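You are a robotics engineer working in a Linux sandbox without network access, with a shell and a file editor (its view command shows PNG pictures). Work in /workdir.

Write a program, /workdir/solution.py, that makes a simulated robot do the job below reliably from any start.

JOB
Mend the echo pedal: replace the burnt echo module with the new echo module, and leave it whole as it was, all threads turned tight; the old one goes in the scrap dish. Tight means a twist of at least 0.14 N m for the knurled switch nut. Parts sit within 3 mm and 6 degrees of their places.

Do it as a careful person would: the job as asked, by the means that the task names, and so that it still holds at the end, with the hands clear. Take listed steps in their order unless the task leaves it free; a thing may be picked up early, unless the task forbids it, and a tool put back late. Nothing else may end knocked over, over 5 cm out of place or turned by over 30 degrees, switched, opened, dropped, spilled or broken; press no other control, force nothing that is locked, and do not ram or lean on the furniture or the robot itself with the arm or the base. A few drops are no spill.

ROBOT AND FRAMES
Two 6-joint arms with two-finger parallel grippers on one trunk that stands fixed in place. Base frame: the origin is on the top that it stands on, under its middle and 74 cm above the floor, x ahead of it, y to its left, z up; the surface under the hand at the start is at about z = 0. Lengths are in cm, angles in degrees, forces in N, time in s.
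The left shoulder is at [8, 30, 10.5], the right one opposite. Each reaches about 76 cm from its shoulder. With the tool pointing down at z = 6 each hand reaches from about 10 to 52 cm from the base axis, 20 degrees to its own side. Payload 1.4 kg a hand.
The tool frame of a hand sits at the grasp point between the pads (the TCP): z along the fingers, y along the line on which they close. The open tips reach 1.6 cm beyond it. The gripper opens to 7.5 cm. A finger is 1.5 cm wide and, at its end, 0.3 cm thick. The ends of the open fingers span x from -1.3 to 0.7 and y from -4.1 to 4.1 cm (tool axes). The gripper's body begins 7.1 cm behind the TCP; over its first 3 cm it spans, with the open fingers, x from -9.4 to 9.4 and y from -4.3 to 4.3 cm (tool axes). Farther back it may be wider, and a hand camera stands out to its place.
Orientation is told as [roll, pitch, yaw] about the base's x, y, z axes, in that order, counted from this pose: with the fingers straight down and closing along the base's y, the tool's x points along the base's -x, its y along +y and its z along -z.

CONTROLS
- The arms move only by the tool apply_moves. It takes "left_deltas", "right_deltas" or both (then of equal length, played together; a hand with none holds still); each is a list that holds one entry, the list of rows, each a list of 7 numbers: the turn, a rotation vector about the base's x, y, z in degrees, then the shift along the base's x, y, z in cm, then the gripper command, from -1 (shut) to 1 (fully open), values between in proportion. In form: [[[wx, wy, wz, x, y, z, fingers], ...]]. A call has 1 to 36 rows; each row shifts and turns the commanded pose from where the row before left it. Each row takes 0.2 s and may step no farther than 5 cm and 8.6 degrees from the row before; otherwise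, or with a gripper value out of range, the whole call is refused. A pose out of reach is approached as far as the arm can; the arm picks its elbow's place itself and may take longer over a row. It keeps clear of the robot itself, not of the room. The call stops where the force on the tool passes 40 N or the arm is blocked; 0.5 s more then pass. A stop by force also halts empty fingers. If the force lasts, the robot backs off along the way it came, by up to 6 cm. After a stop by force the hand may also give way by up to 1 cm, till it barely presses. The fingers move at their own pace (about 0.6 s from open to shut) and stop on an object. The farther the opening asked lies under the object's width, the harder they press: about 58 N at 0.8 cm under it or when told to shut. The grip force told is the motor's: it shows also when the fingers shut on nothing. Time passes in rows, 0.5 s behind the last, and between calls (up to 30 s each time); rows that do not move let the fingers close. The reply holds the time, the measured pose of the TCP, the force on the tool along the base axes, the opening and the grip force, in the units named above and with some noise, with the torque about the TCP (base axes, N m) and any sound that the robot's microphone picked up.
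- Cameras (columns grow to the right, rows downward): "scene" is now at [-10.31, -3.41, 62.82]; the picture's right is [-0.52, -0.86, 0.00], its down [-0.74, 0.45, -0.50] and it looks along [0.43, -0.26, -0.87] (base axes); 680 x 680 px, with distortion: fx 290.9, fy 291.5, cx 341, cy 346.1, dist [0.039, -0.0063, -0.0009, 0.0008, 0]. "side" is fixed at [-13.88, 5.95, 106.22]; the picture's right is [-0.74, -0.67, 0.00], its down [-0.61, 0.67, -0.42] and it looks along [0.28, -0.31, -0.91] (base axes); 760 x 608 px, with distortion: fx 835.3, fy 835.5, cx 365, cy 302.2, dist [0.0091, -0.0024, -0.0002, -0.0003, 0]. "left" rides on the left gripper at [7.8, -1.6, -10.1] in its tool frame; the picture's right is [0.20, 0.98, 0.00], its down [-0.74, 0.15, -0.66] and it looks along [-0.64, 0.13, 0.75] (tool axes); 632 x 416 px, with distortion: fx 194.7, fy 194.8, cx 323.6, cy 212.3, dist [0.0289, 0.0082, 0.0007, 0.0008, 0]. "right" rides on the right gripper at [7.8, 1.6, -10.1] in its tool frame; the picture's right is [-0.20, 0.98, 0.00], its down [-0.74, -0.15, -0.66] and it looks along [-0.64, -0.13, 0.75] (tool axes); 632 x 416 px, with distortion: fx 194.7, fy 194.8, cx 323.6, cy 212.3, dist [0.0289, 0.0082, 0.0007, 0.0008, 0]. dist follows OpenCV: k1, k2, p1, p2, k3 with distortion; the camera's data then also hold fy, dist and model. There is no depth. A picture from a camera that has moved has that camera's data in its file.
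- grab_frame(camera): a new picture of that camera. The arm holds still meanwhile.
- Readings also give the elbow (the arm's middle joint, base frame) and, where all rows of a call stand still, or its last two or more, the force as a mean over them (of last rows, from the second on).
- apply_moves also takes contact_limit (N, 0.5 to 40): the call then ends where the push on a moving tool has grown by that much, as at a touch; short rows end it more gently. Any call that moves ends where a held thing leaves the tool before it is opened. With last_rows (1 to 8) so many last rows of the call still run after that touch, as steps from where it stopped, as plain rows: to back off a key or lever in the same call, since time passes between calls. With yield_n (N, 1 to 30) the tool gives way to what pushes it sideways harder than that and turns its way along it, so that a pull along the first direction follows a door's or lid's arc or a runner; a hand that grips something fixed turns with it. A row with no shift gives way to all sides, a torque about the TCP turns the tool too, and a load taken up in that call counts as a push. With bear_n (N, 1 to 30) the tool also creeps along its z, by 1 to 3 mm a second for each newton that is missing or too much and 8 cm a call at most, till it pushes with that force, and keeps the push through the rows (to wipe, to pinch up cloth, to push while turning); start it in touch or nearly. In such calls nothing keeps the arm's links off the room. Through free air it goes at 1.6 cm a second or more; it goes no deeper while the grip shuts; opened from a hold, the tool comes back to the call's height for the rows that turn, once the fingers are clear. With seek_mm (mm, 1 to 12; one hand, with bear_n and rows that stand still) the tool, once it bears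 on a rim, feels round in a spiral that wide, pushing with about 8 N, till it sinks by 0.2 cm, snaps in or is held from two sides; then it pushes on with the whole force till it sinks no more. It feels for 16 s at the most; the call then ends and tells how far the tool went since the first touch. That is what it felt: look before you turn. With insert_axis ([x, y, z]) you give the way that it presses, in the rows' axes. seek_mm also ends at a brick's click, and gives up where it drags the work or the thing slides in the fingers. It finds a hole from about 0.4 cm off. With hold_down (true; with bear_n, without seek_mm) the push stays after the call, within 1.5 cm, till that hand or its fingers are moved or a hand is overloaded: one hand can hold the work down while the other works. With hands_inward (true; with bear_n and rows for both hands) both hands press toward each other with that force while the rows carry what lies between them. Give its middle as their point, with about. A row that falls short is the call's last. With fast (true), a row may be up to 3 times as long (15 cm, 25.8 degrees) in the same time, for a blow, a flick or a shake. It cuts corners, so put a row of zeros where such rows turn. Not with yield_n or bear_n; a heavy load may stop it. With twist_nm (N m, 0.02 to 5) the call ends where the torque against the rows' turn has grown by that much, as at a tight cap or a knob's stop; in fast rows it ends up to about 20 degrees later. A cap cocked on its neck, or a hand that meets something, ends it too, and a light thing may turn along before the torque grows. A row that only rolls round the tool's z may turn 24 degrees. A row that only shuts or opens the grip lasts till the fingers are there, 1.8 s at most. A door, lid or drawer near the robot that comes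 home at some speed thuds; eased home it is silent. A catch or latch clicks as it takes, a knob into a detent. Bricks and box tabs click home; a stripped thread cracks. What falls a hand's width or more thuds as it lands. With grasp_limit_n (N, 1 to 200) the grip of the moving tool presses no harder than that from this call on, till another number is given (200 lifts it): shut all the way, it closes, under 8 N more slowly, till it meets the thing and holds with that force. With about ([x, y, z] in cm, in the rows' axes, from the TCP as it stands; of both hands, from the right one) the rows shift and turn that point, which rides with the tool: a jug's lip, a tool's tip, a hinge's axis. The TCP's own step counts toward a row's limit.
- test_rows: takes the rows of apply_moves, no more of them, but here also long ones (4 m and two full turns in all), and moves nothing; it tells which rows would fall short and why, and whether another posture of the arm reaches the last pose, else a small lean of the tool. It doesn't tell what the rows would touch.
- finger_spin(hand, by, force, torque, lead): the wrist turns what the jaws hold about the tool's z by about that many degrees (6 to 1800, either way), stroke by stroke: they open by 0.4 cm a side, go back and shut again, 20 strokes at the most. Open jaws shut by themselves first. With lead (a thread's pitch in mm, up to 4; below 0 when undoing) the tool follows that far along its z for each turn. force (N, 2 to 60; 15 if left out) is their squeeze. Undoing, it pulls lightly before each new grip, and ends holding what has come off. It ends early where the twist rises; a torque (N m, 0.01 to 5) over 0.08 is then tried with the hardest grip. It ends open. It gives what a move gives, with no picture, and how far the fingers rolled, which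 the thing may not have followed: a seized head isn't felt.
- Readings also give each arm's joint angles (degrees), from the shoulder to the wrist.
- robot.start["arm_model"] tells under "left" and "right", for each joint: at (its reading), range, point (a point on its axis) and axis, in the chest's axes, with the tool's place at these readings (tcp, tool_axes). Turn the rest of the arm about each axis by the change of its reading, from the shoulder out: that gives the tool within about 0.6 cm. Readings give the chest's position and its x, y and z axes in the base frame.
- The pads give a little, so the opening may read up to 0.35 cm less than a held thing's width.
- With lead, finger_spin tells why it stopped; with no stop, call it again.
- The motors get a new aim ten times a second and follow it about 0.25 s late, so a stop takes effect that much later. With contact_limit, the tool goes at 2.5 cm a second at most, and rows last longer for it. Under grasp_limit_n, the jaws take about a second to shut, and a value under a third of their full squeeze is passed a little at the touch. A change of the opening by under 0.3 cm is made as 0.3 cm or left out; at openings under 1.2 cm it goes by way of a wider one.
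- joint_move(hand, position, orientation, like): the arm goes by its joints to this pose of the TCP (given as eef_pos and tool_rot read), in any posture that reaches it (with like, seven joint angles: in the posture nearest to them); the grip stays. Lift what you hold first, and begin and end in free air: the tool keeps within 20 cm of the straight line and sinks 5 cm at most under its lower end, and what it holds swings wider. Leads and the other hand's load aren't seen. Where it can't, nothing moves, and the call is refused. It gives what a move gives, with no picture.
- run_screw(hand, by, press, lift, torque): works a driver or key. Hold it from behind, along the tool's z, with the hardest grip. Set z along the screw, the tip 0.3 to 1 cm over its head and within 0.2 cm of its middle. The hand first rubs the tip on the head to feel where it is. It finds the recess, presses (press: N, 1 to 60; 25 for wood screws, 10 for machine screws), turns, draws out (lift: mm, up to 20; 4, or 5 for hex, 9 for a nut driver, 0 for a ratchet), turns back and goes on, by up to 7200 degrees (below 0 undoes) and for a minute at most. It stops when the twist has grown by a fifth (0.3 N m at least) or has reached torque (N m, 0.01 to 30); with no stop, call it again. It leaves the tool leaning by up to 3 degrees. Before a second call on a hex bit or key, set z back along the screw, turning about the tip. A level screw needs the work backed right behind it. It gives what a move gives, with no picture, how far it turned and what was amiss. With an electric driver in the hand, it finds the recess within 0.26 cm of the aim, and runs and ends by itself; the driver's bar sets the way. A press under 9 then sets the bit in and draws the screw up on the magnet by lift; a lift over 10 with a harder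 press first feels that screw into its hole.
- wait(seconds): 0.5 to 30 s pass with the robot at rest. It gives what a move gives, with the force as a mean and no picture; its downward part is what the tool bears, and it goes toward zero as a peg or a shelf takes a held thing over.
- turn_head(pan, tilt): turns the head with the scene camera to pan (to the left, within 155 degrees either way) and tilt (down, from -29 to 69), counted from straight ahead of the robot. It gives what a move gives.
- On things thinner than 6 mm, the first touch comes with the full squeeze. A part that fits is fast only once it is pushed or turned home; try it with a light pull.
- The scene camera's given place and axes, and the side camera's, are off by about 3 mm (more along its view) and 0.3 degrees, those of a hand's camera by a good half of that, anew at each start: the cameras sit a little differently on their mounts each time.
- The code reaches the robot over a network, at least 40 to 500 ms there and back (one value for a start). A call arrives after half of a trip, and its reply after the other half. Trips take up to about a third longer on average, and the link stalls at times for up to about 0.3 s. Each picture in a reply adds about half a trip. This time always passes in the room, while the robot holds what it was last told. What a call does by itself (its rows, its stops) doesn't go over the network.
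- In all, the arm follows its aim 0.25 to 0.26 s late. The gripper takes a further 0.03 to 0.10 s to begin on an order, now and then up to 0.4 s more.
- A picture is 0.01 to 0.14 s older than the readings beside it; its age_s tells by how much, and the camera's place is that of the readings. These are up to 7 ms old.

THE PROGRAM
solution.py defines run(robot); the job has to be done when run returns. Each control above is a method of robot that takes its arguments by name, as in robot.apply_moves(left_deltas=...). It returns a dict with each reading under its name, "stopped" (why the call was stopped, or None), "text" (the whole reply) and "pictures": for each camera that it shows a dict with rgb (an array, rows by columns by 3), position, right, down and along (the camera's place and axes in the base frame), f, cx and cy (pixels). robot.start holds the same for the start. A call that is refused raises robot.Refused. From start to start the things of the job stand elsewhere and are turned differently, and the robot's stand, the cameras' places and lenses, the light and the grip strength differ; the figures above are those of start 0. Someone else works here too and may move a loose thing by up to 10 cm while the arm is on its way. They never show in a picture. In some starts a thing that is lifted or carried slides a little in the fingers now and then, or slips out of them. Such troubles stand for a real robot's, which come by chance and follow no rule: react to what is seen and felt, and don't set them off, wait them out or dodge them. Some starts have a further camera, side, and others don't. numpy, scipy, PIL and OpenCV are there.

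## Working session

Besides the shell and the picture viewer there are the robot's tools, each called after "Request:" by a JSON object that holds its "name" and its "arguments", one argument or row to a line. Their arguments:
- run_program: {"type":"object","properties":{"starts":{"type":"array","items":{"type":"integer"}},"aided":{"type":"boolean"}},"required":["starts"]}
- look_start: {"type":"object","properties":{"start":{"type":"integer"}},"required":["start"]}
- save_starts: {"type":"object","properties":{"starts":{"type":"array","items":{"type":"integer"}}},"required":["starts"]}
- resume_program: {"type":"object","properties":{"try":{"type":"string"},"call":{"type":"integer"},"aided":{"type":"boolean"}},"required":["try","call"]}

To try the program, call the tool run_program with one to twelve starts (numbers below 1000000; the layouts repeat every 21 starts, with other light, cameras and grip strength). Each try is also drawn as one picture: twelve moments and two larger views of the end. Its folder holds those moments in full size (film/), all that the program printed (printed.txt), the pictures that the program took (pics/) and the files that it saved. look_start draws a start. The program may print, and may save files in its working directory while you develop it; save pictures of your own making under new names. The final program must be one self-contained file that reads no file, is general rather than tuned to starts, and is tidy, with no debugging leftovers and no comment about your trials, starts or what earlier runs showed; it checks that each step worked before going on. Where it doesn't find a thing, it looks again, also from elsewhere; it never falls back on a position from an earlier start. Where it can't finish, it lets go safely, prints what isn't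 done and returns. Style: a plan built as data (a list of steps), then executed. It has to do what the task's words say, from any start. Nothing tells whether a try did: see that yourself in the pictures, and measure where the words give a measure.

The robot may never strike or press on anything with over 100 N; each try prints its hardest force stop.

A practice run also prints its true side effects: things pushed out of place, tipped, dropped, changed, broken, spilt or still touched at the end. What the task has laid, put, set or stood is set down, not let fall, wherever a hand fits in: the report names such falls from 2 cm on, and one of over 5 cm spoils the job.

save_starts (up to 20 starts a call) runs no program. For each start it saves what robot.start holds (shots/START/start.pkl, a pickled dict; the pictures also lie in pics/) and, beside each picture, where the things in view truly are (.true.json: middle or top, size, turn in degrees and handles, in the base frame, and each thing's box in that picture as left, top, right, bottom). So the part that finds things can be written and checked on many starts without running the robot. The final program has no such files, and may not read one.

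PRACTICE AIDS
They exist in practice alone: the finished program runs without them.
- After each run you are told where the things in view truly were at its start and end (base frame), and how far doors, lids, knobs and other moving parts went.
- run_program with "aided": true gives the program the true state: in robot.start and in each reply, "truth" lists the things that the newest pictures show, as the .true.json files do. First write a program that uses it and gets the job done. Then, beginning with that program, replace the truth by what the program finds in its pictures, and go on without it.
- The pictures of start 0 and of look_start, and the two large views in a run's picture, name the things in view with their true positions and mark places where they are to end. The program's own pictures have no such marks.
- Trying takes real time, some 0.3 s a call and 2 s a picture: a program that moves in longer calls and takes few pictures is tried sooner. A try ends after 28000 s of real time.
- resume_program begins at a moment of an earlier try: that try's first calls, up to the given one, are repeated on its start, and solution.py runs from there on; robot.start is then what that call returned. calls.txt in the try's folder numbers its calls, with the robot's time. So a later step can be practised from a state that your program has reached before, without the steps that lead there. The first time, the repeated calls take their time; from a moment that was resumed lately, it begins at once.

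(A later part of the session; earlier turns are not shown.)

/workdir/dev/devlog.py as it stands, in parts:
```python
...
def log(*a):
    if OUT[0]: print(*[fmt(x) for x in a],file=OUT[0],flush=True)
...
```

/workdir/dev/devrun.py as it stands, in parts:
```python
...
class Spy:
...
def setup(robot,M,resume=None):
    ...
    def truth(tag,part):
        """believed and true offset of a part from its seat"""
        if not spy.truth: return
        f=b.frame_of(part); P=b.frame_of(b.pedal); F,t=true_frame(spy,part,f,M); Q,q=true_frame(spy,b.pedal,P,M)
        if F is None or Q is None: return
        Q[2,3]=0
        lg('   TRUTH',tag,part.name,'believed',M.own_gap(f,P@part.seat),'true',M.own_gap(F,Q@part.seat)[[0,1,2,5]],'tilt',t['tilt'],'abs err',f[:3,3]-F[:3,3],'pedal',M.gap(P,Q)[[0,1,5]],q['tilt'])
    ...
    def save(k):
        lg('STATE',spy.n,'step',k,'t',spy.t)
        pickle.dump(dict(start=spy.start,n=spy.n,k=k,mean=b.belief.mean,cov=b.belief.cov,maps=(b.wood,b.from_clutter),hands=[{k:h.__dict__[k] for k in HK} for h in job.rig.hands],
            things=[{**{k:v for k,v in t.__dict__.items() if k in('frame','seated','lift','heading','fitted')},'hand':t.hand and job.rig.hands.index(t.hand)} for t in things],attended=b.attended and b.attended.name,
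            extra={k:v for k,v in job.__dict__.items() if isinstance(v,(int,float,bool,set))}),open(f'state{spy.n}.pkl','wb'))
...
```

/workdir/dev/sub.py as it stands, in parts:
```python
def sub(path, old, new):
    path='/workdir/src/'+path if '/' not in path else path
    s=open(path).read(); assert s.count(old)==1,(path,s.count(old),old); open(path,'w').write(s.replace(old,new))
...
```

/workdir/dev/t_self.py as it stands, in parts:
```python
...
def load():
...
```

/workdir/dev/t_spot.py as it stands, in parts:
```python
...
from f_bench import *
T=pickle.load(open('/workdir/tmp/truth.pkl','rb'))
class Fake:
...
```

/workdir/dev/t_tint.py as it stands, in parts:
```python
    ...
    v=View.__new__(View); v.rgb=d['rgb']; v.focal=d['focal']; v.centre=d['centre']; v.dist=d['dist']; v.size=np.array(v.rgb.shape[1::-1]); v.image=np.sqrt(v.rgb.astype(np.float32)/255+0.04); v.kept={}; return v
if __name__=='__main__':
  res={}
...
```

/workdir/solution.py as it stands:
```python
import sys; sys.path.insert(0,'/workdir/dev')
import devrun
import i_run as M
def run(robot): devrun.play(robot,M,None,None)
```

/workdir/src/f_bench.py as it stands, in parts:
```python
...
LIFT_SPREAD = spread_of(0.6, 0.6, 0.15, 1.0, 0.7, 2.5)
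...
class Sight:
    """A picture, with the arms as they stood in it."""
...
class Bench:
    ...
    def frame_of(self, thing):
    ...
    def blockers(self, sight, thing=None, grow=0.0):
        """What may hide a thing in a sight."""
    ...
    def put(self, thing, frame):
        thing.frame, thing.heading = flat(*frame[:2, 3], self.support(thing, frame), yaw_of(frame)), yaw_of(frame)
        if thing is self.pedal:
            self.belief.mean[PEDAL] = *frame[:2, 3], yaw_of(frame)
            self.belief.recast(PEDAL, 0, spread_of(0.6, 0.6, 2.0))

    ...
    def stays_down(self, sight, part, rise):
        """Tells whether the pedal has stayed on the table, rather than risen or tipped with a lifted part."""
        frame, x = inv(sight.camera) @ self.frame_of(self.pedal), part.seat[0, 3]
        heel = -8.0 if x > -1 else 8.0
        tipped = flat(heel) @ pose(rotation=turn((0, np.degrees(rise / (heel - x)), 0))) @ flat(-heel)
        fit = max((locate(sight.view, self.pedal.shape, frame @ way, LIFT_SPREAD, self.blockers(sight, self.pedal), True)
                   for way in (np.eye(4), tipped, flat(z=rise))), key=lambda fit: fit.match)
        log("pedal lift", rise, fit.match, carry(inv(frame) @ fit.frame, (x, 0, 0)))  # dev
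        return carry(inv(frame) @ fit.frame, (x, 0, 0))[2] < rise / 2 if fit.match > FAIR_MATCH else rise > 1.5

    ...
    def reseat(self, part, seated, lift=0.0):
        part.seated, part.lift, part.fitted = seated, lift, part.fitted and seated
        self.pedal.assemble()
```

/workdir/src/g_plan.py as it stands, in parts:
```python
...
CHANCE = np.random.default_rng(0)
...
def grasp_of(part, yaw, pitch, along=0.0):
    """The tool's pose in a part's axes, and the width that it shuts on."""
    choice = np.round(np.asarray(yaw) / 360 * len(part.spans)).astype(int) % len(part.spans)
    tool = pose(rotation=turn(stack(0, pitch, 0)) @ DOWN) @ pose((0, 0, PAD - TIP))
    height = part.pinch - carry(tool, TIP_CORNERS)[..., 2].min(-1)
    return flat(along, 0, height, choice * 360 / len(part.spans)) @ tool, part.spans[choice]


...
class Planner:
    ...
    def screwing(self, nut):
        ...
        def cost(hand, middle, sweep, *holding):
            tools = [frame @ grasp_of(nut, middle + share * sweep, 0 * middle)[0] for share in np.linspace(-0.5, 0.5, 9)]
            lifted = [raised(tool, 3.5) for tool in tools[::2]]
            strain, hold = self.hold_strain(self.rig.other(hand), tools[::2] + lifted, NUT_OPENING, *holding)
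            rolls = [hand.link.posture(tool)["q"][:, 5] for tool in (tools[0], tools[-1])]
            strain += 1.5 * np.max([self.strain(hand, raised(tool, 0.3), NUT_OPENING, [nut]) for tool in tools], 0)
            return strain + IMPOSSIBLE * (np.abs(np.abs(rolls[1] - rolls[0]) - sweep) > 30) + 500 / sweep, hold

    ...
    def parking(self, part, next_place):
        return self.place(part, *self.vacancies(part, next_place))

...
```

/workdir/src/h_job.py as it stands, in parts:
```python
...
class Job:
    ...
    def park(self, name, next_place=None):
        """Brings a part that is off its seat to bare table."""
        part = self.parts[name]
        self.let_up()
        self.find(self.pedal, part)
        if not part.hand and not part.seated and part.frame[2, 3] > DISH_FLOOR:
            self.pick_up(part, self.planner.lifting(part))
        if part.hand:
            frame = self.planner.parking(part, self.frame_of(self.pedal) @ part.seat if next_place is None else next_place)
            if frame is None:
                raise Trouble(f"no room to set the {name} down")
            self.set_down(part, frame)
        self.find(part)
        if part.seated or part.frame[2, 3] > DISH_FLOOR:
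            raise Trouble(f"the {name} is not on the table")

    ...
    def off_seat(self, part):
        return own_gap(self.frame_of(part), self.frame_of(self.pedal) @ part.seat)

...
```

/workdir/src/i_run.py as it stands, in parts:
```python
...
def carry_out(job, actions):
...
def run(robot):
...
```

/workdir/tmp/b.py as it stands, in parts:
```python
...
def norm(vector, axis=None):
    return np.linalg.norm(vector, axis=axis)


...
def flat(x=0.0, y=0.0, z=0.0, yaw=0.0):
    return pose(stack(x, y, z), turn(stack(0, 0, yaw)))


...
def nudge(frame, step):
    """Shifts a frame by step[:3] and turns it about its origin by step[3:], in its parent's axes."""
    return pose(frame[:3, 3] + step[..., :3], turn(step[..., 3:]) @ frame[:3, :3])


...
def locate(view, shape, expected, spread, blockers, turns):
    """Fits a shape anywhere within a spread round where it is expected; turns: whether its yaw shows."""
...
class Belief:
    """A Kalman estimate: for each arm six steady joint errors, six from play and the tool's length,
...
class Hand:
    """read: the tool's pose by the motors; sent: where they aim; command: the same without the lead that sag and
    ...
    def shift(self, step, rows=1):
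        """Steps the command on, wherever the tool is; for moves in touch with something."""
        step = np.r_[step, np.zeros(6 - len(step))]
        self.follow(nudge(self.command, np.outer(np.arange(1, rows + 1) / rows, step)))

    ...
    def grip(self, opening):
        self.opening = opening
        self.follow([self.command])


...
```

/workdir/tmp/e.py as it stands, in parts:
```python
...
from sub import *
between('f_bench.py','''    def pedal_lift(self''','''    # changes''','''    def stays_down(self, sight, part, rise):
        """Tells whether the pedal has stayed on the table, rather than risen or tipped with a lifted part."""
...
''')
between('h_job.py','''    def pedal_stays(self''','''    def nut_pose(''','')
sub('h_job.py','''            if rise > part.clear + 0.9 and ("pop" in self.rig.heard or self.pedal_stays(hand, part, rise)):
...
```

```bash
cd /workdir; cat src/c_vis.py; cat dev/devrun.py dev/st.py dev/stub.sh dev/build.py dev/t_dry.py
```

```text
from b_arm import *

# ---------------------------------------------------------------- shapes and their edges in a picture


class View:
    """One picture with its camera; told is the camera's pose as the robot gives it."""

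    def __init__(self, picture):
        self.rgb = np.asarray(picture["rgb"])
        axes = np.column_stack([picture[k] for k in ("right", "down", "along")])
        self.told = pose(picture["position"], Rotation.from_matrix(axes).as_matrix())
        self.focal = np.array([picture["f"], picture.get("fy", picture["f"])], float)
        self.centre = np.array([picture["cx"], picture["cy"]], float)
        self.dist = np.asarray(picture.get("dist", np.zeros(5)), float)
        self.size = np.array(self.rgb.shape[1::-1])
        self.image = np.sqrt(self.rgb.astype(np.float32) / 255 + 0.04)
        self.kept = {}

    def project(self, points):
        """Pixels of points given in the camera's axes."""
        z = np.maximum(points[..., 2], 0.05)
        x, y = points[..., 0] / z, points[..., 1] / z
        k1, k2, p1, p2, k3 = self.dist
        r2 = np.minimum(x * x + y * y, 5.0)
        scale = 1 + r2 * (k1 + r2 * (k2 + r2 * k3))
        u = x * scale + 2 * p1 * x * y + p2 * (r2 + 2 * x * x)
        v = y * scale + p1 * (r2 + 2 * y * y) + 2 * p2 * x * y
        return np.stack([u, v], -1) * self.focal + self.centre

    def inside(self, pixels, margin=2):
        return np.all((pixels >= margin) & (pixels <= self.size - 1 - margin), axis=-1)

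    def smooth(self, blur):
        if blur not in self.kept:
            self.kept[blur] = cv2.GaussianBlur(self.image, (0, 0), blur)
        return self.kept[blur]

    def slopes(self, blur):
        """The colour gradient's structure tensor (xx, xy, yy) at each pixel."""
        if -blur not in self.kept:
            dy, dx = np.gradient(self.smooth(blur), axis=(0, 1))
            self.kept[-blur] = np.stack([(dx * dx).sum(2), (dx * dy).sum(2), (dy * dy).sum(2)], -1)
        return self.kept[-blur]

    def tints(self, pixels):
        """Red and blue against green, and brightness, all as logarithms."""
        red, green, blue = np.moveaxis(np.log(sample(pixels, self.smooth(0.6)) ** 2 - 0.016), -1, 0)
        return stack(red - green, blue - green, green)


def sample(pixels, image):
    grid = np.ascontiguousarray(pixels, np.float32)
    return cv2.remap(image, grid, None, cv2.INTER_LINEAR, borderMode=cv2.BORDER_REPLICATE)


def rounded(length, width, radius=0.0, at=(0.0, 0.0)):
    """Outline of a rectangle with round corners, counter-clockwise."""
    points = []
    for k, corner in enumerate([(1, 1), (-1, 1), (-1, -1), (1, -1)]):
        angles = np.radians(90 * k + np.linspace(0, 90, 4 if radius else 1))
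        middle = np.array(corner) * [length / 2 - radius, width / 2 - radius]
        points += list(middle + radius * np.c_[np.cos(angles), np.sin(angles)])
    return np.array(points) + at


def circle(radius, at=(0.0, 0.0)):
    angles = np.linspace(0, 2 * np.pi, 32 if radius > 0.5 else 16, endpoint=False)
    return radius * np.c_[np.cos(angles), np.sin(angles)] + at


def stitches(starts, ends, pitch):
    """Evenly spread points on line segments, with their directions and the segment of each."""
    lengths = norm(ends - starts, 1)
    counts = np.maximum(np.round(lengths / pitch), 1).astype(int)
    owner = np.repeat(np.arange(len(starts)), counts)
    share = (np.concatenate([np.arange(c) for c in counts]) + 0.5) / counts[owner]
    return starts[owner] + share[:, None] * (ends - starts)[owner], unit(ends - starts)[owner], owner


class Solid:
    """A convex body that hides what lies behind it."""

    def __init__(self, corners):
        self.corners = np.asarray(corners, float)
        self.planes = np.unique(ConvexHull(self.corners).equations.round(6), axis=0)

    def hides(self, eye, points, grow=0.0):
        normals, offsets = self.planes[:, :3], self.planes[:, 3] - grow
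        start = normals @ eye + offsets
        slope = (points - eye) @ normals.T
        cut = -start / np.where(np.abs(slope) < 1e-9, 1e-9, slope)
        enter = np.where(slope < 0, cut, 0.0).max(1)
        return enter < np.minimum(np.where(slope >= 0, cut, 1.0).min(1), 1.0)


class Balls:
    """Spheres that hide what lies behind them."""

    def __init__(self, beads):
        self.beads = beads

    def hides(self, eye, points, grow=0.0):
        centres, length = self.beads[:, :3] - eye, norm(points - eye, 1)[:, None]
        along = unit(points - eye) @ centres.T
        aside = dot(centres, centres) - along ** 2 + (along - np.clip(along, 0, length)) ** 2
        return (aside < (self.beads[:, 3] + grow) ** 2).any(1)


class Prism(Solid):
    """An upright convex prism; weights tell the trust in its top, foot and side edges."""

    def __init__(self, outline, foot, top, weights=(1.0, 0.5, 1.0), pitch=0.18):
        self.rings = [stack(*outline.T, top), stack(*outline.T, foot)]
        super().__init__(np.vstack(self.rings))
        self.weights = weights
        self.rims = [stitches(ring, np.roll(ring, -1, 0), pitch) for ring in self.rings]
        self.ribs = stitches(self.rings[1], self.rings[0], pitch)
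        self.outward = np.cross(np.roll(self.rings[1], -1, 0) - self.rings[1], UP)

    def edges(self, eye):
        front = dot(eye - self.rings[1], self.outward) > 0
        above, below = eye[2] > self.rings[0][0, 2], eye[2] < self.rings[1][0, 2]
        shown = (front | above, front | below, front != np.roll(front, 1))
        for (points, ways, owner), seen, weight in zip([*self.rims, self.ribs], shown, self.weights):
            yield points[seen[owner]], ways[seen[owner]], weight

    def block(self):
        middle, half = self.corners.mean(0), np.ptp(self.corners, axis=0) / 2
        slack = half[0] + half[1] - (self.corners - middle)[:, :2].sum(1).max()
        return Block(pose(middle), half, slack / (2 - np.sqrt(2)))


class Block(Solid):
    """A box with round upright edges, as an obstacle."""

    def __init__(self, frame, half, radius=0.0):
        super().__init__(carry(frame, stack(*np.meshgrid(*[[-1, 1]] * 3)).reshape(-1, 3) * half))
        self.back, self.core, self.radius = inv(frame), np.array(half) - [radius, radius, 0], radius

    def distance(self, points):
        x, y, z = (np.abs(carry(self.back, points)) - self.core).T
        aside = np.hypot(np.maximum(x, 0), np.maximum(y, 0)) + np.minimum(np.maximum(x, y), 0) - self.radius
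        return np.hypot(np.maximum(aside, 0), np.maximum(z, 0)) + np.minimum(np.maximum(aside, z), 0)


class Mark:
    """A line through points: a printed outline, the rim of a hole or a silhouette."""

    def __init__(self, points, weight=1.0, pitch=0.18):
        points = np.asarray(points, float)
        self.points, self.ways, _ = stitches(points[:-1], points[1:], pitch)
        self.weight = weight

    def edges(self, eye):
        yield self.points, self.ways, self.weight


def loop(outline, z, weight=1.0):
    return Mark(stack(*np.vstack([outline, outline[:1]]).T, z), weight)


def unhidden(points, blockers):
    """Which points (camera axes) no blocker (solid, its frame in the camera's axes, margin) hides."""
    seen = points[:, 2] > 1.0
    for solid, place, grow in blockers:
        back = inv(place)
        seen[seen] = ~solid.hides(back[:3, 3], carry(back, points[seen]), grow)
    return seen


def visible_edges(shape, frame, blockers=()):
    """Points, directions and weights of the edges that a camera sees of a shape at frame (camera axes)."""
    eye = inv(frame)[:3, 3]
    found = [(p, d, np.full(len(p), w)) for piece in shape for p, d, w in piece.edges(eye) if w]
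    points, ways, weights = (np.concatenate(column) for column in zip(*found))
    own = [(piece, frame, -0.01) for piece in shape if isinstance(piece, Solid)]
    seen = unhidden(carry(frame, points + 0.05 * unit(eye - points)), own + list(blockers))
    return points[seen], ways[seen], weights[seen]


def normals_in(view, points, ways):
    pixels = view.project(points)
    return pixels, unit(view.project(points + 0.01 * ways) - pixels)[..., ::-1] * [1, -1]


def edge_strengths(view, pixels, across, blur):
    """The squared colour gradient across lines and along them."""
    xx, xy, yy = np.moveaxis(sample(pixels, view.slopes(blur)), -1, 0)
    mine = xx * across[..., 0] ** 2 + 2 * xy * across[..., 0] * across[..., 1] + yy * across[..., 1] ** 2
    return np.maximum(mine, 0), np.maximum(xx + yy - mine, 1e-12)


def edge_scores(view, edges, frames, blur=1.0):
    """How well the edges lie on the picture's own, from 0 to 1, at each of the frames."""
    points, ways, weights = edges
    scores = []
    for batch in np.array_split(frames, 1 + len(frames) * max(len(points), 20) // 300000):
        pixels, across = normals_in(view, carry(batch, points), ways @ batch[:, :3, :3].transpose(0, 2, 1))
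        mine, others = np.sqrt(edge_strengths(view, pixels, across, blur))
        strength = np.maximum(mine - others, 0) * np.hypot(blur, 1)
        scores.append((strength / (strength + 0.03) * view.inside(pixels)) @ weights / weights.sum())
    return np.concatenate(scores)


def edge_offsets(view, pixels, across, reach):
    """Distance (px) to the nearest clear edge along each normal, and how clear it is."""
    steps = np.arange(-reach - 1, reach + 1.01, 0.5)
    profile = sample(pixels[:, None] + across[:, None] * steps[:, None], view.smooth(0.6))
    slope, steps = norm(profile[:, 2:] - profile[:, :-2], 2), steps[1:-1]
    peak = (slope[:, 1:-1] >= slope[:, :-2]) & (slope[:, 1:-1] >= slope[:, 2:])
    liking = np.sqrt(slope) * np.exp(-0.5 * (steps / (0.55 * reach)) ** 2)
    best, rows = np.argmax(liking[:, 1:-1] * peak, 1) + 1, np.arange(len(pixels))
    a, b, c = (slope[rows, best + k] for k in (-1, 0, 1))
    offsets = steps[best] + 0.5 * np.clip(0.5 * (a - c) / np.minimum(a - 2 * b + c, -1e-6), -1, 1)
    return offsets, np.clip((b - 0.015) / 0.04, 0, 1) * peak.any(1)


class Fit:
    """A shape's frame in a camera's axes; match is the share of its edges found, seen their number."""

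    def __init__(self, frame, match=0.0, seen=0.0, information=np.zeros((6, 6))):
        self.frame, self.match, self.seen, self.information = frame, match, seen, information


def fit_edges(view, shape, frame, spread, blockers=(), reaches=(4, 3, 2, 2, 2), expected=None):
    """Draws a shape onto a picture's edges. spread: covariance of a step from expected, in its own axes."""
    expected = frame if expected is None else expected
    firmness = np.linalg.inv(spread)
    probes = nudge(np.eye(4), 1e-3 * np.eye(6))
    for reach in reaches:
        points, ways, weights = visible_edges(shape, frame, blockers)
        pixels, across = normals_in(view, carry(frame, points), ways @ frame[:3, :3].T)
        keep = view.inside(pixels, 4)
        if keep.sum() < 8:
            return Fit(frame)
        points, weights, pixels, across = points[keep], weights[keep], pixels[keep], across[keep]
        offsets, clear = edge_offsets(view, pixels, across, reach)
        moves = dot(view.project(carry(frame @ probes, points)) - pixels, across).T / 1e-3
        drift, step = own_gap(frame, expected), np.zeros(6)
        for scale in reach * np.array([1.0, 0.6, 0.4, 0.3, 0.3, 0.3]):
            trust = weights * clear / (1 + ((offsets - moves @ step) / scale) ** 2) ** 2 * (2.0 / reach) ** 2
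            information = moves.T @ (moves * trust[:, None])
            step = np.linalg.solve(information + firmness, moves.T @ (trust * offsets) - firmness @ drift)
        frame = frame @ nudge(np.eye(4), step)
    mine, others = edge_strengths(view, (pixels + offsets[:, None] * across)[None], across[None], 1.0)
    found = (np.abs(offsets - moves @ step) < 1.2) * (clear > 0.2) * np.clip(3 * mine / (mine + others) - 1.2, 0, 1)[0]
    return Fit(frame, float(found @ weights / weights.sum()), float(weights.sum()), information)


def search(view, shape, frame, shift, swing, spread, blockers=(), tries=3):
    """Looks for a shape within shift (cm, in x and y) and swing (degrees) of frame; gives the best fit."""
    edges = visible_edges(shape, frame, blockers)
    if len(edges[0]) < 8:
        return Fit(frame)
    edges = [column[::1 + len(column) // 160] for column in edges]
    size, pixel = norm(edges[0][:, :2], 1).max(), norm(frame[:3, 3]) / view.focal[0]
    shift = np.broadcast_to(shift, 2)
    pitch = max(1.5 * pixel, np.sqrt(shift.prod()) / 16)
    xs, ys = (np.arange(-np.ceil(s / pitch), np.ceil(s / pitch) + 0.5) * pitch for s in shift)
    count = int(np.radians(swing) * size / pitch / 1.5 + 0.5)
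    yaws = np.arange(-count, count + 1) * swing / max(count, 1)
    x, y, yaw = (column.ravel() for column in np.meshgrid(xs, ys, yaws))
    frames = frame @ flat(x, y, 0, yaw)
    blur = float(np.clip(np.round(0.7 * pitch / pixel), 1, 4))
    scores, fits = edge_scores(view, edges, frames, blur), []
    for _ in range(tries):
        best = int(np.argmax(scores))
        fits.append(fit_edges(view, shape, frames[best], spread, blockers, (2 + 2 * blur, 2 + blur, 3, 2, 2, 2)))
        apart = norm(stack(x - x[best], y - y[best], np.radians(yaw - yaw[best]) * size), 1)
        scores = np.where(apart < 3 * pitch, -1, scores)
    return max(fits, key=lambda fit: fit.match * np.sqrt(fit.seen))


def locate(view, shape, expected, spread, blockers, turns):
    """Fits a shape anywhere within a spread round where it is expected; turns: whether its yaw shows."""
    sigma, starts = np.sqrt(np.diag(spread)), [expected]
    if sigma[:2].max() > 0.2:
        starts = [expected @ nudge(np.eye(4), k * spread[2] / sigma[2]) for k in (0, 1.3, -1.3)]
        starts = [search(view, shape, start, 2.5 * sigma[:2].max(), 2.5 * sigma[5] * turns, spread, blockers).frame
                  for start in starts[:3 if sigma[2] > 0.7 else 1]]
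    fits = [fit_edges(view, shape, start, spread, blockers, (5, 4, 3, 2, 2, 2), expected) for start in starts]
    return max(fits, key=lambda fit: fit.match)


def finger_lines(width):
    """The fingers' outline as their own camera sees it, in the tool's axes."""
    outer = [(0.7, 0.27, 1.5), (0.7, 0.735, -1.1), (0.71, 2.18, -4.6)]
    inner = [(0.55, 0, 1.6), (-0.46, 0, 1.6), (-2.33, 0.04, -0.6), (-4.52, 0.2, -3.0)]
    return [Mark((np.array(line) + [0, width / 2, 0]) * [1, sign, 1], pitch=0.12)
            for sign in (1, -1) for line in (outer, inner)]


def gripper(width):
    """The fingers and the gripper's body as solids, in the tool's axes."""
    tip = [(0.7, 0, 1.6), (-0.46, 0, 1.6), (0.7, 0.27, 1.6), (-0.46, 0.27, 1.6)]
    waist = [(0.7, 0, -1.1), (0.7, 0.74, -1.1), (-2.8, 0, -1.1), (-2.8, 0.5, -1.1)]
    root = [(0.7, 0, -5.6), (0.7, 2.6, -5.6), (-6.9, 0, -5.6), (-6.9, 1.0, -5.6)]
    fingers = [Solid((np.array(part) + [0, width / 2, 0]) * [1, sign, 1])
               for sign in (1, -1) for part in (tip + waist, waist + root)]
    return fingers + [Prism(rounded(10.2, max(width + 5.2, 8.6), at=(-4.4, 0)), -20, -5.6, pitch=9)]
"""Development wrapper: logs, traces, truth, state saving."""
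import sys, pickle, time, traceback, builtins, os, glob
sys.path.insert(0,'/workdir/dev')
import devlog
from devlog import log, fmt
import numpy as np, cv2
class Spy:
    def __init__(s,robot,start=None,n=0):
        s.r=robot; s.start=start or robot.start; s.Refused=robot.Refused; s.n=n; s.truth={}; s.t=0; s.job=None; s.note(robot.start); s.fresh=[]
    def note(s,r):
        s.fresh=r.get('truth',[])
        for n in {t['name'] for t in s.fresh}: s.truth[n]=[t for t in s.fresh if t['name']==n]
    def __getattr__(s,name):
        def call(**k):
            s.n+=1; r=getattr(s.r,name)(**k); s.t=r.get('t',s.t); s.note(r)
            ex=[l[:300] for l in r['text'].split('\n') if l and not l.startswith(('t:','left_','right_','chest','head pan','right joints','left joints','stops so far'))]
            if ex and name!='grab_frame': log('   !!',name,ex)
            return r
        return call
NAMES={'pedal':'echo pedal base','cover':'echo pedal cover','nut':'knurled switch nut','new module':'new echo module','burnt module':'burnt echo module'}
def true_frame(spy,thing,near,M):
    c=[t for t in spy.truth.get(NAMES.get(thing.name,'pedal knob'),[])]
    if not c: return None,None
    t=min(c,key=lambda t:np.linalg.norm(np.array(t['centre'])-near[:3,3]))
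    return M.flat(*t['centre'][:2],t['centre'][2]-t['size'][2]/2,t['yaw']),t
def setup(robot,M,resume=None):
    out=open('out.txt','w'); st=pickle.load(open(resume,'rb')) if resume else None
    spy=Spy(robot,st and st['start'],st['n'] if st else 0)
    def lg(*a): print(spy.n,*[fmt(x) for x in a],file=out,flush=True)
    devlog.OUT[0]=out; builtins.log=lg; globals()['log']=lg
    job=M.Job(spy); spy.job=job; b=job.bench; os.makedirs('tr',exist_ok=True)
    def trace(sight,thing,fit,bl):
        p,d,w=M.visible_edges(thing.shape,fit.frame,bl)
        pickle.dump(dict(rgb=sight.view.rgb,px=sight.view.project(M.carry(fit.frame,p)),frame=fit.frame,bl=bl,name=thing.name,focal=sight.view.focal,centre=sight.view.centre,dist=sight.view.dist,shape=thing.shape,match=fit.match),open(f'tr/{spy.n:04d}_{thing.name.replace(" ","")}.pkl','wb'))
    builtins.trace=trace
    def truth(tag,part):
        """believed and true offset of a part from its seat"""
        if not spy.truth: return
        f=b.frame_of(part); P=b.frame_of(b.pedal); F,t=true_frame(spy,part,f,M); Q,q=true_frame(spy,b.pedal,P,M)
        if F is None or Q is None: return
        Q[2,3]=0
        lg('   TRUTH',tag,part.name,'believed',M.own_gap(f,P@part.seat),'true',M.own_gap(F,Q@part.seat)[[0,1,2,5]],'tilt',t['tilt'],'abs err',f[:3,3]-F[:3,3],'pedal',M.gap(P,Q)[[0,1,5]],q['tilt'])
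    builtins.truth=truth
    things=[b.pedal,b.leaflet,b.spares,b.scrap,*b.parts.values()]
    HK=('read','command','sent','opening','width','mount','mounts','duty')
    if st:
        b.belief.mean,b.belief.cov=st['mean'],st['cov']; b.wood,b.from_clutter=st['maps']
        for h,d in zip(job.rig.hands,st['hands']): h.__dict__.update(d); h.note(robot.start); h.sent=d.get('sent',h.command)
        for t,d in zip(things,st['things']):
            t.__dict__.update(d)
            if t.hand is not None: t.hand=job.rig.hands[t.hand]; t.hand.part=t
        b.attended=b.parts.get(st['attended']); b.pedal.assemble(); job.__dict__.update(st.get('extra',{}))
    def save(k):
        lg('STATE',spy.n,'step',k,'t',spy.t)
        pickle.dump(dict(start=spy.start,n=spy.n,k=k,mean=b.belief.mean,cov=b.belief.cov,maps=(b.wood,b.from_clutter),hands=[{k:h.__dict__[k] for k in HK} for h in job.rig.hands],
            things=[{**{k:v for k,v in t.__dict__.items() if k in('frame','seated','lift','heading','fitted')},'hand':t.hand and job.rig.hands.index(t.hand)} for t in things],attended=b.attended and b.attended.name,
            extra={k:v for k,v in job.__dict__.items() if isinstance(v,(int,float,bool,set))}),open(f'state{spy.n}.pkl','wb'))
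    builtins.save=save
    return job,(st['k'] if st else 0)
def play(robot,M,plan=None,resume=None,upto=None,k0=None):
    job,k=setup(robot,M,resume); k0=k if k0 is None else k0
    for k,step in list(enumerate(plan or M.PLAN))[k0:upto]:
        save(k); log('==',*[x for a in step[1] for x in a])
        try:
            if not M.carry_out(job,step[1]): print('GAVE UP',k,step); save(k); return job
        except Exception as e:
            log(traceback.format_exc()); print('CRASH',k,step,repr(e)); return job
    save(k+1); print('done',job.rig.robot.t); return job
"""load a saved state into a Job without a robot"""
import sys,pickle,builtins; sys.path[:0]=['/workdir/dev','/workdir/src']
import devlog, devrun, numpy as np, os
from devlog import fmt
import i_run as M
from i_run import *
class R:
    class Refused(Exception): pass
def job_at(run,n):
    f=f'/workdir/runs/{run.replace("_","_start")}/state{n}.pkl'; st=pickle.load(open(f,'rb')); r=R(); r.start=st['start']
    os.makedirs('/workdir/tmp/w',exist_ok=True); os.chdir('/workdir/tmp/w')
    job,k=devrun.setup(r,M,f); os.chdir('/workdir')
    for h,d in zip(job.rig.hands,st['hands']): h.__dict__.update(d)
    job.bench.belief.mean,job.bench.belief.cov=st['mean'],st['cov']
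    builtins.log=lambda *a: print(*[fmt(x) for x in a])
    return job
#!/bin/bash
# stub.sh [resume-state] [extra args]
cat > /workdir/solution.py <<F
import sys; sys.path.insert(0,'/workdir/dev')
import devrun
import i_run as M
def run(robot): devrun.play(robot,M,None,${1:-None}${2:+,$2})
F
cd /workdir; python -c "import solution"
"""Joins src/*.py into one self-contained file."""
import glob, re, sys
HEAD = '''"""Mends the echo pedal: takes it apart, swaps the echo module and puts it together again.

The things are found by fitting their edges in the pictures. The same fits tell the errors of the arms' joints,
so that a hand is led by what its camera sees. PLAN, at the end, lists the steps; each one checks its result.
"""
'''
parts = []
for path in sorted(glob.glob('/workdir/src/[a-z]_*.py')):
    lines = [l for l in open(path).read().split('\n') if not l.rstrip().endswith('# dev') and not re.match(r'from [a-z]_\w+ import \*', l)]
    parts.append('\n'.join(lines).strip('\n'))
text = HEAD + '\n\n\n'.join(parts) + '\n'
for n, l in enumerate(text.split('\n'), 1):
    if len(l) > 120: print('long', n, len(l), l.strip()[:60])
    if re.search(r'\b(log|trace|truth|save)\(', l) and 'np.log' not in l: print('dev left', n, l)
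compile(text, 'solution.py', 'exec')
open(sys.argv[1] if len(sys.argv) > 1 else '/workdir/solution.py', 'w').write(text)
print(len(text.split('\n')), 'lines')
"""Kinematic dry run with a fixed picture, to catch plain bugs."""
import sys,pickle,os; sys.path.insert(0,'/workdir/dev'); import devrun, h_job as M, numpy as np
from scipy.spatial.transform import Rotation
class R:
    class Refused(Exception): pass
    def __init__(s,n):
        s.start=pickle.load(open(f'/workdir/shots/{n}/start.pkl','rb')); s.r={k:v for k,v in s.start.items()}; s.r['stopped']=None; s.r['text']=''
    def turn_head(s,**k): return s.r
    def grab_frame(s,camera): return dict(pictures=s.start['pictures'],text='')
    def apply_moves(s,**k):
        for h in('left','right'):
            for row in k.get(h+'_deltas',[[]])[0]:
                assert np.linalg.norm(row[:3])<=8.6 and np.linalg.norm(row[3:6])<=5,row
                s.r[h+'_eef_pos']=np.array(s.r[h+'_eef_pos'])+row[3:6]
                s.r[h+'_tool_rot']=(Rotation.from_rotvec(row[:3],degrees=True)*Rotation.from_euler('xyz',s.r[h+'_tool_rot'],degrees=True)).as_euler('xyz',degrees=True)
        return s.r
os.chdir('/workdir/tmp'); devrun.play(R(int(sys.argv[1])),M,[("survey",),("calibrate","left")]); print(open('out.txt').read())
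```

```bash
cd /workdir; python dev/build.py tmp/sol.py; cat dev/sub.py; python - <<'E'
import pickle,numpy as np
T=pickle.load(open('tmp/truth.pkl','rb'))
print(type(T), list(T)[:3])
for s in range(21):
    t=T[s]
    d={}
    for x in (t.values() if isinstance(t,dict) else t):
        if isinstance(x,list): x=x[0]
        d[x['name']]=x
    print(s,[ (k[:10],d[k]['centre'][:2],d[k]['yaw']) for k in d if k in('echo pedal base','new echo module','burnt echo module')])
E
for r in runs/038_* runs/039_* runs/041_*; do echo $r $(grep -m1 'STATE.* step 3 ' $r/out.txt); done
```

```text
long 1182 121 fit = max((locate(sight.view, self.pedal.shape, frame @ way,
long 1364 121 tools = [frame @ grasp_of(nut, middle + share * sweep, 0 * m
long 1719 123 frame = self.planner.parking(part, self.frame_of(self.pedal)
2065 lines
def sub(path, old, new):
    path='/workdir/src/'+path if '/' not in path else path
    s=open(path).read(); assert s.count(old)==1,(path,s.count(old),old); open(path,'w').write(s.replace(old,new))
def between(path, a, b, new):
    path='/workdir/src/'+path if '/' not in path else path
    s=open(path).read(); assert s.count(a)==1,(path,s.count(a),a); i=s.index(a); j=s.index(b,i+1) if b else len(s); open(path,'w').write(s[:i]+new+s[j:])
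<class 'dict'> [0, 1, 2]
0 [('echo pedal', [23.1, -24.9], -75.0), ('new echo m', [13.5, -3.0], -99.0)]
1 [('echo pedal', [13.1, -10.9], -133.0), ('new echo m', [15.5, 9.5], -96.0)]
2 [('echo pedal', [19.8, 11.9], -31.0), ('new echo m', [18.6, 34.6], -90.0)]
3 [('echo pedal', [23.1, -16.6], -70.0), ('new echo m', [18.5, 0.1], -96.0)]
4 [('echo pedal', [23.4, -19.7], -61.0), ('new echo m', [16.4, 6.5], -92.0)]
5 [('echo pedal', [23.9, -15.9], -112.0), ('new echo m', [18.5, 0.7], -97.0)]
6 [('echo pedal', [23.1, 2.2], -120.0), ('new echo m', [16.6, 18.2], -97.0)]
7 [('echo pedal', [13.7, 13.1], -94.0), ('new echo m', [16.1, 40.4], -79.0)]
8 [('echo pedal', [24.3, -7.7], -77.0), ('new echo m', [14.2, 10.8], -95.0)]
9 [('echo pedal', [16.4, 13.5], -88.0), ('new echo m', [20.8, 35.0], -82.0)]
10 [('echo pedal', [15.5, -16.6], -88.0), ('new echo m', [17.4, 0.7], -102.0)]
11 [('echo pedal', [17.2, 10.7], -65.0), ('new echo m', [21.2, 40.5], -95.0)]
12 [('echo pedal', [20.5, -10.8], -134.0), ('new echo m', [14.9, 17.4], -86.0)]
13 [('echo pedal', [14.9, -8.5], -108.0), ('new echo m', [18.7, 19.8], -87.0)]
14 [('echo pedal', [21.3, -21.4], -77.0), ('new echo m', [15.5, 0.6], -106.0)]
15 [('echo pedal', [20.9, -11.6], -64.0), ('new echo m', [19.5, 10.5], -81.0)]
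16 [('echo pedal', [21.7, 16.0], -122.0), ('new echo m', [18.2, 40.4], -113.0)]
17 [('echo pedal', [15.2, -11.1], -129.0), ('new echo m', [15.9, 8.7], -104.0)]
18 [('echo pedal', [13.6, -9.2], -136.0), ('new echo m', [18.6, 10.3], -112.0)]
19 [('echo pedal', [23.9, 11.0], -80.0), ('new echo m', [18.2, 40.7], -99.0)]
20 [('echo pedal', [18.6, -21.1], -58.0), ('new echo m', [15.6, 7.7], -68.0)]
runs/038_start0 27 STATE 27 step 3 t 61.10
runs/038_start1 19 STATE 19 step 3 t 54.30
runs/038_start3 27 STATE 27 step 3 t 61.40
runs/038_start5 27 STATE 27 step 3 t 61.20
runs/038_start7 22 STATE 22 step 3 t 50.10
runs/038_start9 19 STATE 19 step 3 t 51.70
runs/039_start10 27 STATE 27 step 3 t 67.50
runs/039_start11 20 STATE 20 step 3 t 47.20
runs/039_start12 19 STATE 19 step 3 t 48.90
runs/039_start22 19 STATE 19 step 3 t 57.00
runs/039_start23 19 STATE 19 step 3 t 45.10
runs/039_start25 20 STATE 20 step 3 t 45.90
runs/039_start27 19 STATE 19 step 3 t 49.90
runs/039_start29 19 STATE 19 step 3 t 55.60
runs/041_start13 21 STATE 21 step 3 t 62.80
runs/041_start14 22 STATE 22 step 3 t 67.20
runs/041_start15 22 STATE 22 step 3 t 59.10
runs/041_start16 22 STATE 22 step 3 t 60.80
runs/041_start17 29 STATE 29 step 3 t 82.90
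runs/041_start18 21 STATE 21 step 3 t 60.00
runs/041_start19 24 STATE 24 step 3 t 58.40
runs/041_start20 21 STATE 21 step 3 t 59.20
runs/041_start50 21 STATE 21 step 3 t 57.30
```

```bash
cd /workdir; python - <<'E'
import sys; sys.path.insert(0,'dev')
from sub import *
sub('f_bench.py','''        fit = max((locate(sight.view, self.pedal.shape, frame @ way, LIFT_SPREAD, self.blockers(sight, self.pedal), True)
                   for way in (np.eye(4), tipped, flat(z=rise))), key=lambda fit: fit.match)
''','''        blockers = self.blockers(sight, self.pedal)
        fit = max((locate(sight.view, self.pedal.shape, frame @ way, LIFT_SPREAD, blockers, True)
                   for way in (np.eye(4), tipped, flat(z=rise))), key=lambda fit: fit.match)
''')
sub('g_plan.py','''            tools = [frame @ grasp_of(nut, middle + share * sweep, 0 * middle)[0] for share in np.linspace(-0.5, 0.5, 9)]
''','''            tools = [frame @ grasp_of(nut, yaw, 0.0)[0] for yaw in np.linspace(middle - sweep / 2, middle + sweep / 2, 9)]
''')
sub('g_plan.py','''            tools = [frame @ grasp_of(nut, yaw, 0.0)[0] for yaw in np.linspace(middle - sweep / 2, middle + sweep / 2, 9)]
''','''            yaws = np.linspace(middle - sweep / 2, middle + sweep / 2, 9)
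            tools = [frame @ grasp_of(nut, yaw, 0.0)[0] for yaw in yaws]
''')
sub('h_job.py','''            frame = self.planner.parking(part, self.frame_of(self.pedal) @ part.seat if next_place is None else next_place)
''','''            seat = self.frame_of(self.pedal) @ part.seat
            frame = self.planner.parking(part, seat if next_place is None else next_place)
''')
E
python dev/build.py tmp/sol.py
cat > dev/t_dry.py <<'E'
"""Kinematic dry run of the plan from a saved post-calibration state, with vision and contact faked."""
import sys,pickle,os,time,builtins; sys.path[:0]=['/workdir/dev','/workdir/src']
os.environ['OMP_NUM_THREADS']=os.environ['OPENBLAS_NUM_THREADS']='1'
import devrun, numpy as np, i_run as M, f_bench, e_rig, h_job
from i_run import *
T=pickle.load(open('/workdir/tmp/truth.pkl','rb'))
class R:
    class Refused(Exception): pass
    def __init__(s,start): s.start=start; s.job=None; s.contact={}; s.width={}; s.cmd={}; s.strokes=0; s.rows=0
    def reply(s,stopped=None):
        r=dict(stopped=stopped,text='heard pop snap',t=s.rows*0.2)
        for h in s.job.rig.hands:
            c=s.cmd[h.side]; k=s.contact.get(h.side)
            if k is not None and c[2,3]>k[2,3]+0.05: s.contact[h.side]=k=None
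            p=c if k is None else k
            r[h.side+'_eef_pos']=p[:3,3]; r[h.side+'_tool_rot']=Rotation.from_matrix(p[:3,:3]@DOWN).as_euler('xyz',degrees=True)
            r[h.side+'_width']=s.width[h.side]; r[h.side+'_force']=[0,0,25]; r[h.side+'_moment']=[0,0,0.5 if s.strokes>3 else 0.1]
        return r
    def apply_moves(s,twist_nm=None,**k):
        for h in('left','right'):
            for row in k.get(h+'_deltas',[[]])[0]:
                assert norm(row[:3])<=8.6 and norm(row[3:6])<=5,row
                s.cmd[h]=nudge(s.cmd[h],np.r_[row[3:6],row[:3]]); s.rows+=1
                w=(row[6]+1)*3.75
                if w>0.01 or not s.held.get(h): s.width[h]=w; s.held[h]=False
        if twist_nm:
            s.strokes+=1
            if s.strokes>3: return s.reply('torque')
        return s.reply()
def dry(run,n,seed=0):
    f=f'/workdir/runs/{run.replace("_","_start")}/state{n}.pkl'; st=pickle.load(open(f,'rb')); r=R(st['start']); r.held={}
    d=f'/workdir/tmp/dry/{run}'; os.makedirs(d,exist_ok=True); os.chdir(d)
    import g_plan; g_plan.CHANCE.bit_generator.state=np.random.default_rng(seed).bit_generator.state
    job,k=devrun.setup(r,M,f); r.job=job; b=job.bench
    for h,dd in zip(job.rig.hands,st['hands']):
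        h.__dict__.update(dd); h.sent=h.command=h.read; r.cmd[h.side]=h.read; r.width[h.side]=h.width
    b.belief.mean,b.belief.cov=st['mean'],st['cov']
    e_rig.Belief.drift=lambda *a:None
    last={}
    tt=T[int(run.split('_')[1])%21]; tt=[x[0] if isinstance(x,list) else x for x in (tt.values() if isinstance(tt,dict) else tt)]
    m=[x for x in tt if x['name']=='new echo module'][0]; last['new module']=flat(*m['centre'][:2],0.4,m['yaw'])
    def sinit(s,rig,name,picture=None): s.hand=next((h for h in rig.hands if h.side==name),None)
    Sight.__init__=sinit
    Bench.see=lambda *a:True; Bench.askew=lambda *a:0.0; Bench.stays_down=lambda *a:True; Bench.spot_on_seat=lambda *a:False
    def gauge(s,sight,part,*a): s.reseat(part,True,0.0); return True
    Bench.gauge=gauge
    if not hasattr(Bench,'lose0'): Bench.lose0=Bench.lose
    def lose(s,t):
        if s.frame_of(t) is not None: last[t.name]=s.frame_of(t)
        s.lose0(t)
    Bench.lose=lose; Bench.spot=lambda s,sight,t: s.put(t,last[t.name])
    def touch(h,depth):
        if depth==0: depth=job.off_seat(h.part)[2]-(0.6 if h.part.name=='nut' else 0.1)
        h.shift((0,0,-depth),3); r.contact[h.side]=h.read; h.shift((0,0,-0.6),2); return True
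    Hand.touch_down=touch
    def shut(s,hand,part,span): r.held[hand.side]=True; r.width[hand.side]=span-0.12; hand.grip(0.0)
    Job.shut=shut
    out=[]; t0=time.process_time()
    for k,step in list(enumerate(M.PLAN))[3:]:
        builtins.save(k); builtins.log('==',*[x for a in step[1] for x in a])
        if not M.carry_out(job,step[1]): out.append(f'GAVE UP {step[0]}'); break
    txt=open('out.txt').read().split('\n')
    print(run,'cpu',round(time.process_time()-t0),'calls',job.rig.robot.n,out,flush=True)
    cur=''
    for l in txt:
        if ' == ' in l: cur=l.split('==')[1]
        if 'TROUBLE' in l: print('    ',cur,'|',l[:120],flush=True)
STATES={0:('038_0',27),1:('038_1',19),2:('039_23',19),3:('038_3',27),4:('039_25',20),5:('038_5',27),6:('039_27',19),7:('038_7',22),8:('039_29',19),9:('038_9',19),10:('039_10',27),11:('039_11',20),12:('039_12',19),13:('041_13',21),14:('041_14',22),15:('041_15',22),16:('041_16',22),17:('041_17',29),18:('041_18',21),19:('041_19',24),20:('041_20',21)}
if __name__=='__main__':
    import contextlib,io
    for a in sys.argv[1:]: dry(*STATES[int(a)],int(os.environ.get('SEED',0)))
E
export OMP_NUM_THREADS=1 OPENBLAS_NUM_THREADS=1; time python dev/t_dry.py 13
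```

```text
2068 lines
plug_in: the left hand did not get to its goal
plug_in: the left hand did not get to its goal
041_13 cpu 64 calls 453 []
      plug_in knob 1 0.45 | 368 TROUBLE plug_in the left hand did not get to its goal
      plug_in knob 1 0.45 | 372 TROUBLE plug_in the left hand did not get to its goal
real	1m5.170s
user	1m0.698s
sys	0m3.361s
```

```bash
cd /workdir; grep -n "" tmp/dry/041_13/out.txt | awk -F: '$2+0>=350 && $2+0<=380' | grep -v '!!' | cut -c1-200
```

```text
569:351    TRUTH seat nut believed [0.00 0.00 0.00 0.00 0.00 0.00] true [-0.01 0.05 -0.05 0.00] tilt 0 abs err [-0.40 0.16 0.05] pedal [-0.42 0.17 0.66] 0
571:352 settled right [-0.00 -0.00 -0.06 -0.00 -0.00 -0.00] lag [0.00 -0.00 -0.00 0.00 0.00 0.00]
574:354 stroke 0.00 twist [0.00 0.00 0.00 0.00 0.00 0.00] [0 0 25] [0.00 0.00 0.50] 2.03
575:354 holder after stop [0 0 25]
579:357    TRUTH seat nut believed [0.00 0.00 0.00 0.00 0.00 0.00] true [-0.01 0.05 -0.05 0.00] tilt 0 abs err [-0.40 0.16 0.05] pedal [-0.42 0.17 0.66] 0
581:358 settled right [-0.00 -0.00 -0.06 -0.00 0.00 -0.00] lag [0.00 -0.00 0.00 0.00 0.00 -0.00]
584:360 stroke 0.00 None [0.00 0.00 0.00 0.00 -0.00 -0.00] [0 0 25] [0.00 0.00 0.50] 2.03
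585:360 holder [0 0 25] [0.00 0.00 0.00 0.00 0.00 0.00]
587:361 stroke 0.00 None [0.00 0.00 0.00 0.00 -0.00 -0.00] [0 0 25] [0.00 0.00 0.50] 2.03
588:361 holder [0 0 25] [0.00 0.00 0.00 0.00 0.00 0.00]
590:362 stroke 0.00 None [0.00 0.00 0.00 0.00 -0.00 -0.00] [0 0 25] [0.00 0.00 0.50] 2.03
591:362 holder [0 0 25] [0.00 0.00 0.00 0.00 0.00 0.00]
596:366 STATE 366 step 12 t 448.00
597:366 == plug_in knob 1 0.45
598:366 best left [51.46 -4.74 0.00] 0.31
599:366 route right [9.01 8.36 -7.77 0.32] [0.00 0.00]
601:367 route left [5.32 0.00 0.00 0.00] [0.00 0.00]
603:368 TROUBLE plug_in the left hand did not get to its goal
605:369 best right [-165.11 -5.18 0.00] 0.31
606:369 route left [5.32 4.07 9.73 0.46] [0.00 0.00]
608:370 route right [15.00 0.00 0.00 0.00] [0.00 0.00]
610:371 route left [15.00 -5.49 10.05 -0.49] [0.00 0.28]
612:372 TROUBLE plug_in the left hand did not get to its goal
614:373 best right [-162.57 -5.33 0.00] 0.31
615:373 route left [15.00 0.00 0.00 0.00] [0.00 0.00]
617:374 route right [5.90 0.45 -15.20 -0.28] [0.00 0.00]
621:377 settled right [0.00 0.00 -0.04 -0.00 0.00 0.00] lag [0.00 -0.00 0.00 -0.00 0.00 -0.00]
624:379 settled right [0.00 0.00 -0.03 -0.00 0.00 -0.00] lag [0.00 -0.00 0.00 -0.00 0.00 -0.00]
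625:379 settled right [0.00 0.00 -0.03 -0.00 0.00 -0.00] lag [0.00 -0.00 0.00 -0.00 0.00 -0.00]
```

```bash
cd /workdir; python - <<'E'
import sys; sys.path.insert(0,'dev')
from sub import *
sub('dev/t_dry.py',"            r[h.side+'_eef_pos']=p","            if stopped: s.cmd[h.side]=p\n            r[h.side+'_eef_pos']=p")
E
export OMP_NUM_THREADS=1 OPENBLAS_NUM_THREADS=1; (python dev/t_dry.py 0 1 2 3 4 5 6 7 8 9 10 > tmp/dry_a.txt 2>&1 &) ; python dev/t_dry.py 11 12 13 14 15 16 17 18 19 20 > tmp/dry_b.txt 2>&1; sleep 45; cat tmp/dry_a.txt tmp/dry_b.txt
```

```text
Still running in the background as job /tmp/bash_jobs.1000/0863e6ed2e87 (pid 10806).
```

```bash
cd /workdir; cat tmp/dry_a.txt tmp/dry_b.txt; for d in tmp/dry/*; do echo $d $(grep -E ' best ' $d/out.txt | awk '{print $NF}' | sort -n | tail -5 | tr '\n' ' ') '| place' $(grep -E ' place ' $d/out.txt | awk '{printf "%s/%s ", $(NF-1), $NF}'); done
```

```text
038_0 cpu 47 calls 428 []
038_1 cpu 64 calls 435 []
039_23 cpu 64 calls 423 []
038_3 cpu 63 calls 444 []
039_25 cpu 52 calls 434 []
038_5 cpu 54 calls 461 []
039_27 cpu 60 calls 450 []
pull_off: no free way for the left hand
038_7 cpu 55 calls 440 []
      pull_off knob 3 park knob 3 | 30 TROUBLE pull_off no free way for the left hand
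039_29 cpu 51 calls 431 []
038_9 cpu 54 calls 426 []
039_11 cpu 58 calls 447 []
039_12 cpu 63 calls 422 []
041_13 cpu 60 calls 447 []
041_14 cpu 54 calls 430 []
041_15 cpu 53 calls 445 []
041_16 cpu 56 calls 440 []
041_17 cpu 61 calls 479 []
041_18 cpu 52 calls 438 []
041_19 cpu 56 calls 437 []
041_20 cpu 49 calls 422 []
tmp/dry/038_0 4.59 6.48 7.73 8.16 8.48 | place 2.42/1067 1.72/1359 1.82/1374 2.59/1482 4.11/316 0.05/1519 0.05/1536 0.05/1520
tmp/dry/038_1 7.24 7.36 7.50 7.72 10.65 | place 2.56/350 1.92/676 2.47/632 2.36/1319 3.72/960 0.04/1461 0.04/1414 0.04/1444
tmp/dry/038_3 4.36 5.46 6.20 6.64 8.61 | place 2.00/920 1.82/505 1.81/1413 1.64/1252 3.09/371 0.07/796 0.07/816 0.07/780
tmp/dry/038_5 5.19 5.66 6.55 6.76 9.49 | place 1.85/1017 1.83/1571 1.36/1694 1.46/1174 3.96/241 0.04/930 0.05/940 0.04/969
tmp/dry/038_7 6.80 6.82 7.45 7.88 9.40 | place 1.93/392 2.53/196 1.69/1523 2.08/915 3.18/323 0.04/1379 0.04/1369 0.05/1416
tmp/dry/038_9 5.56 5.64 5.68 7.23 8.85 | place 1.87/1015 1.63/1362 1.71/587 1.31/1311 3.78/587 0.03/1156 0.03/1143 0.03/1164
tmp/dry/039_10 5.45 7.26 7.57 9.05 10.15 | place 1.71/1324 1.55/1701 2.82/789 1.77/778 4.69/234 0.04/1023 0.04/979 0.04/991
tmp/dry/039_11 5.00 5.50 5.94 6.70 9.40 | place 1.99/1050 2.04/995 1.88/1225 1.46/1592 3.40/1265 0.06/701 0.08/662 0.10/702
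tmp/dry/039_12 5.11 5.16 5.49 8.30 10.88 | place 2.08/878 1.81/1126 1.98/1023 1.55/1304 5.15/28 0.07/834 0.05/820 0.06/833
tmp/dry/039_23 5.46 5.49 5.66 5.71 8.01 | place 1.54/1039 2.02/1039 1.91/895 1.41/1103 4.24/229 0.04/1439 0.04/1435 0.04/1446
tmp/dry/039_25 4.73 5.14 6.99 7.00 8.28 | place 1.99/1341 1.57/1352 1.58/493 1.97/1445 4.92/38 0.04/1461 0.04/1440 0.04/1473
tmp/dry/039_27 4.40 4.65 4.96 6.22 9.20 | place 1.66/1042 1.88/1106 2.15/1298 1.30/1607 3.21/73 180.82/0 3.20/966 0.07/1406 0.07/1429
tmp/dry/039_29 4.59 5.36 5.60 6.38 8.08 | place 1.40/1813 1.97/458 2.06/757 1.49/1499 3.44/78 0.05/1485 0.06/1464 0.05/1475
tmp/dry/041_13 5.15 5.63 6.60 8.16 10.08 | place 1.89/1048 1.73/1097 1.46/1041 1.76/1514 4.42/223 130.68/0 5.46/646 0.05/1250 0.05/1256
tmp/dry/041_14 5.64 6.00 7.07 7.31 7.64 | place 2.35/1353 1.54/497 2.08/1104 1.72/1354 4.16/173 0.04/1489 0.04/1487 0.04/1519
tmp/dry/041_15 4.85 4.93 5.76 6.17 7.97 | place 1.67/626 3.29/115 2.52/311 1.48/1525 3.89/257 0.07/1465 0.07/1460 0.07/1431
tmp/dry/041_16 5.34 5.75 6.41 7.58 9.78 | place 2.00/1162 2.00/1115 2.25/1257 1.58/1102 4.17/335 0.06/1497 0.07/1529 0.06/1502
tmp/dry/041_17 6.86 6.88 7.17 7.24 13.74 | place 1.93/1039 1.98/1098 2.48/588 1.84/1194 5.71/243 0.07/1481 0.06/1497 0.07/1464
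tmp/dry/041_18 5.13 5.58 7.07 7.33 9.94 | place 1.96/228 1.97/805 2.90/237 2.44/1233 5.69/86 222.88/0 4.75/801 0.04/1450 0.04/1471
tmp/dry/041_19 4.86 4.95 5.35 8.00 8.22 | place 1.66/1179 1.77/984 1.59/1007 1.31/1459 3.15/707 0.19/955 0.20/991 0.17/979
tmp/dry/041_20 5.24 7.01 7.87 8.51 9.19 | place 1.52/1679 1.65/1824 1.36/1652 2.20/1433 3.79/112 0.04/1252 0.04/1217 0.04/1223
```

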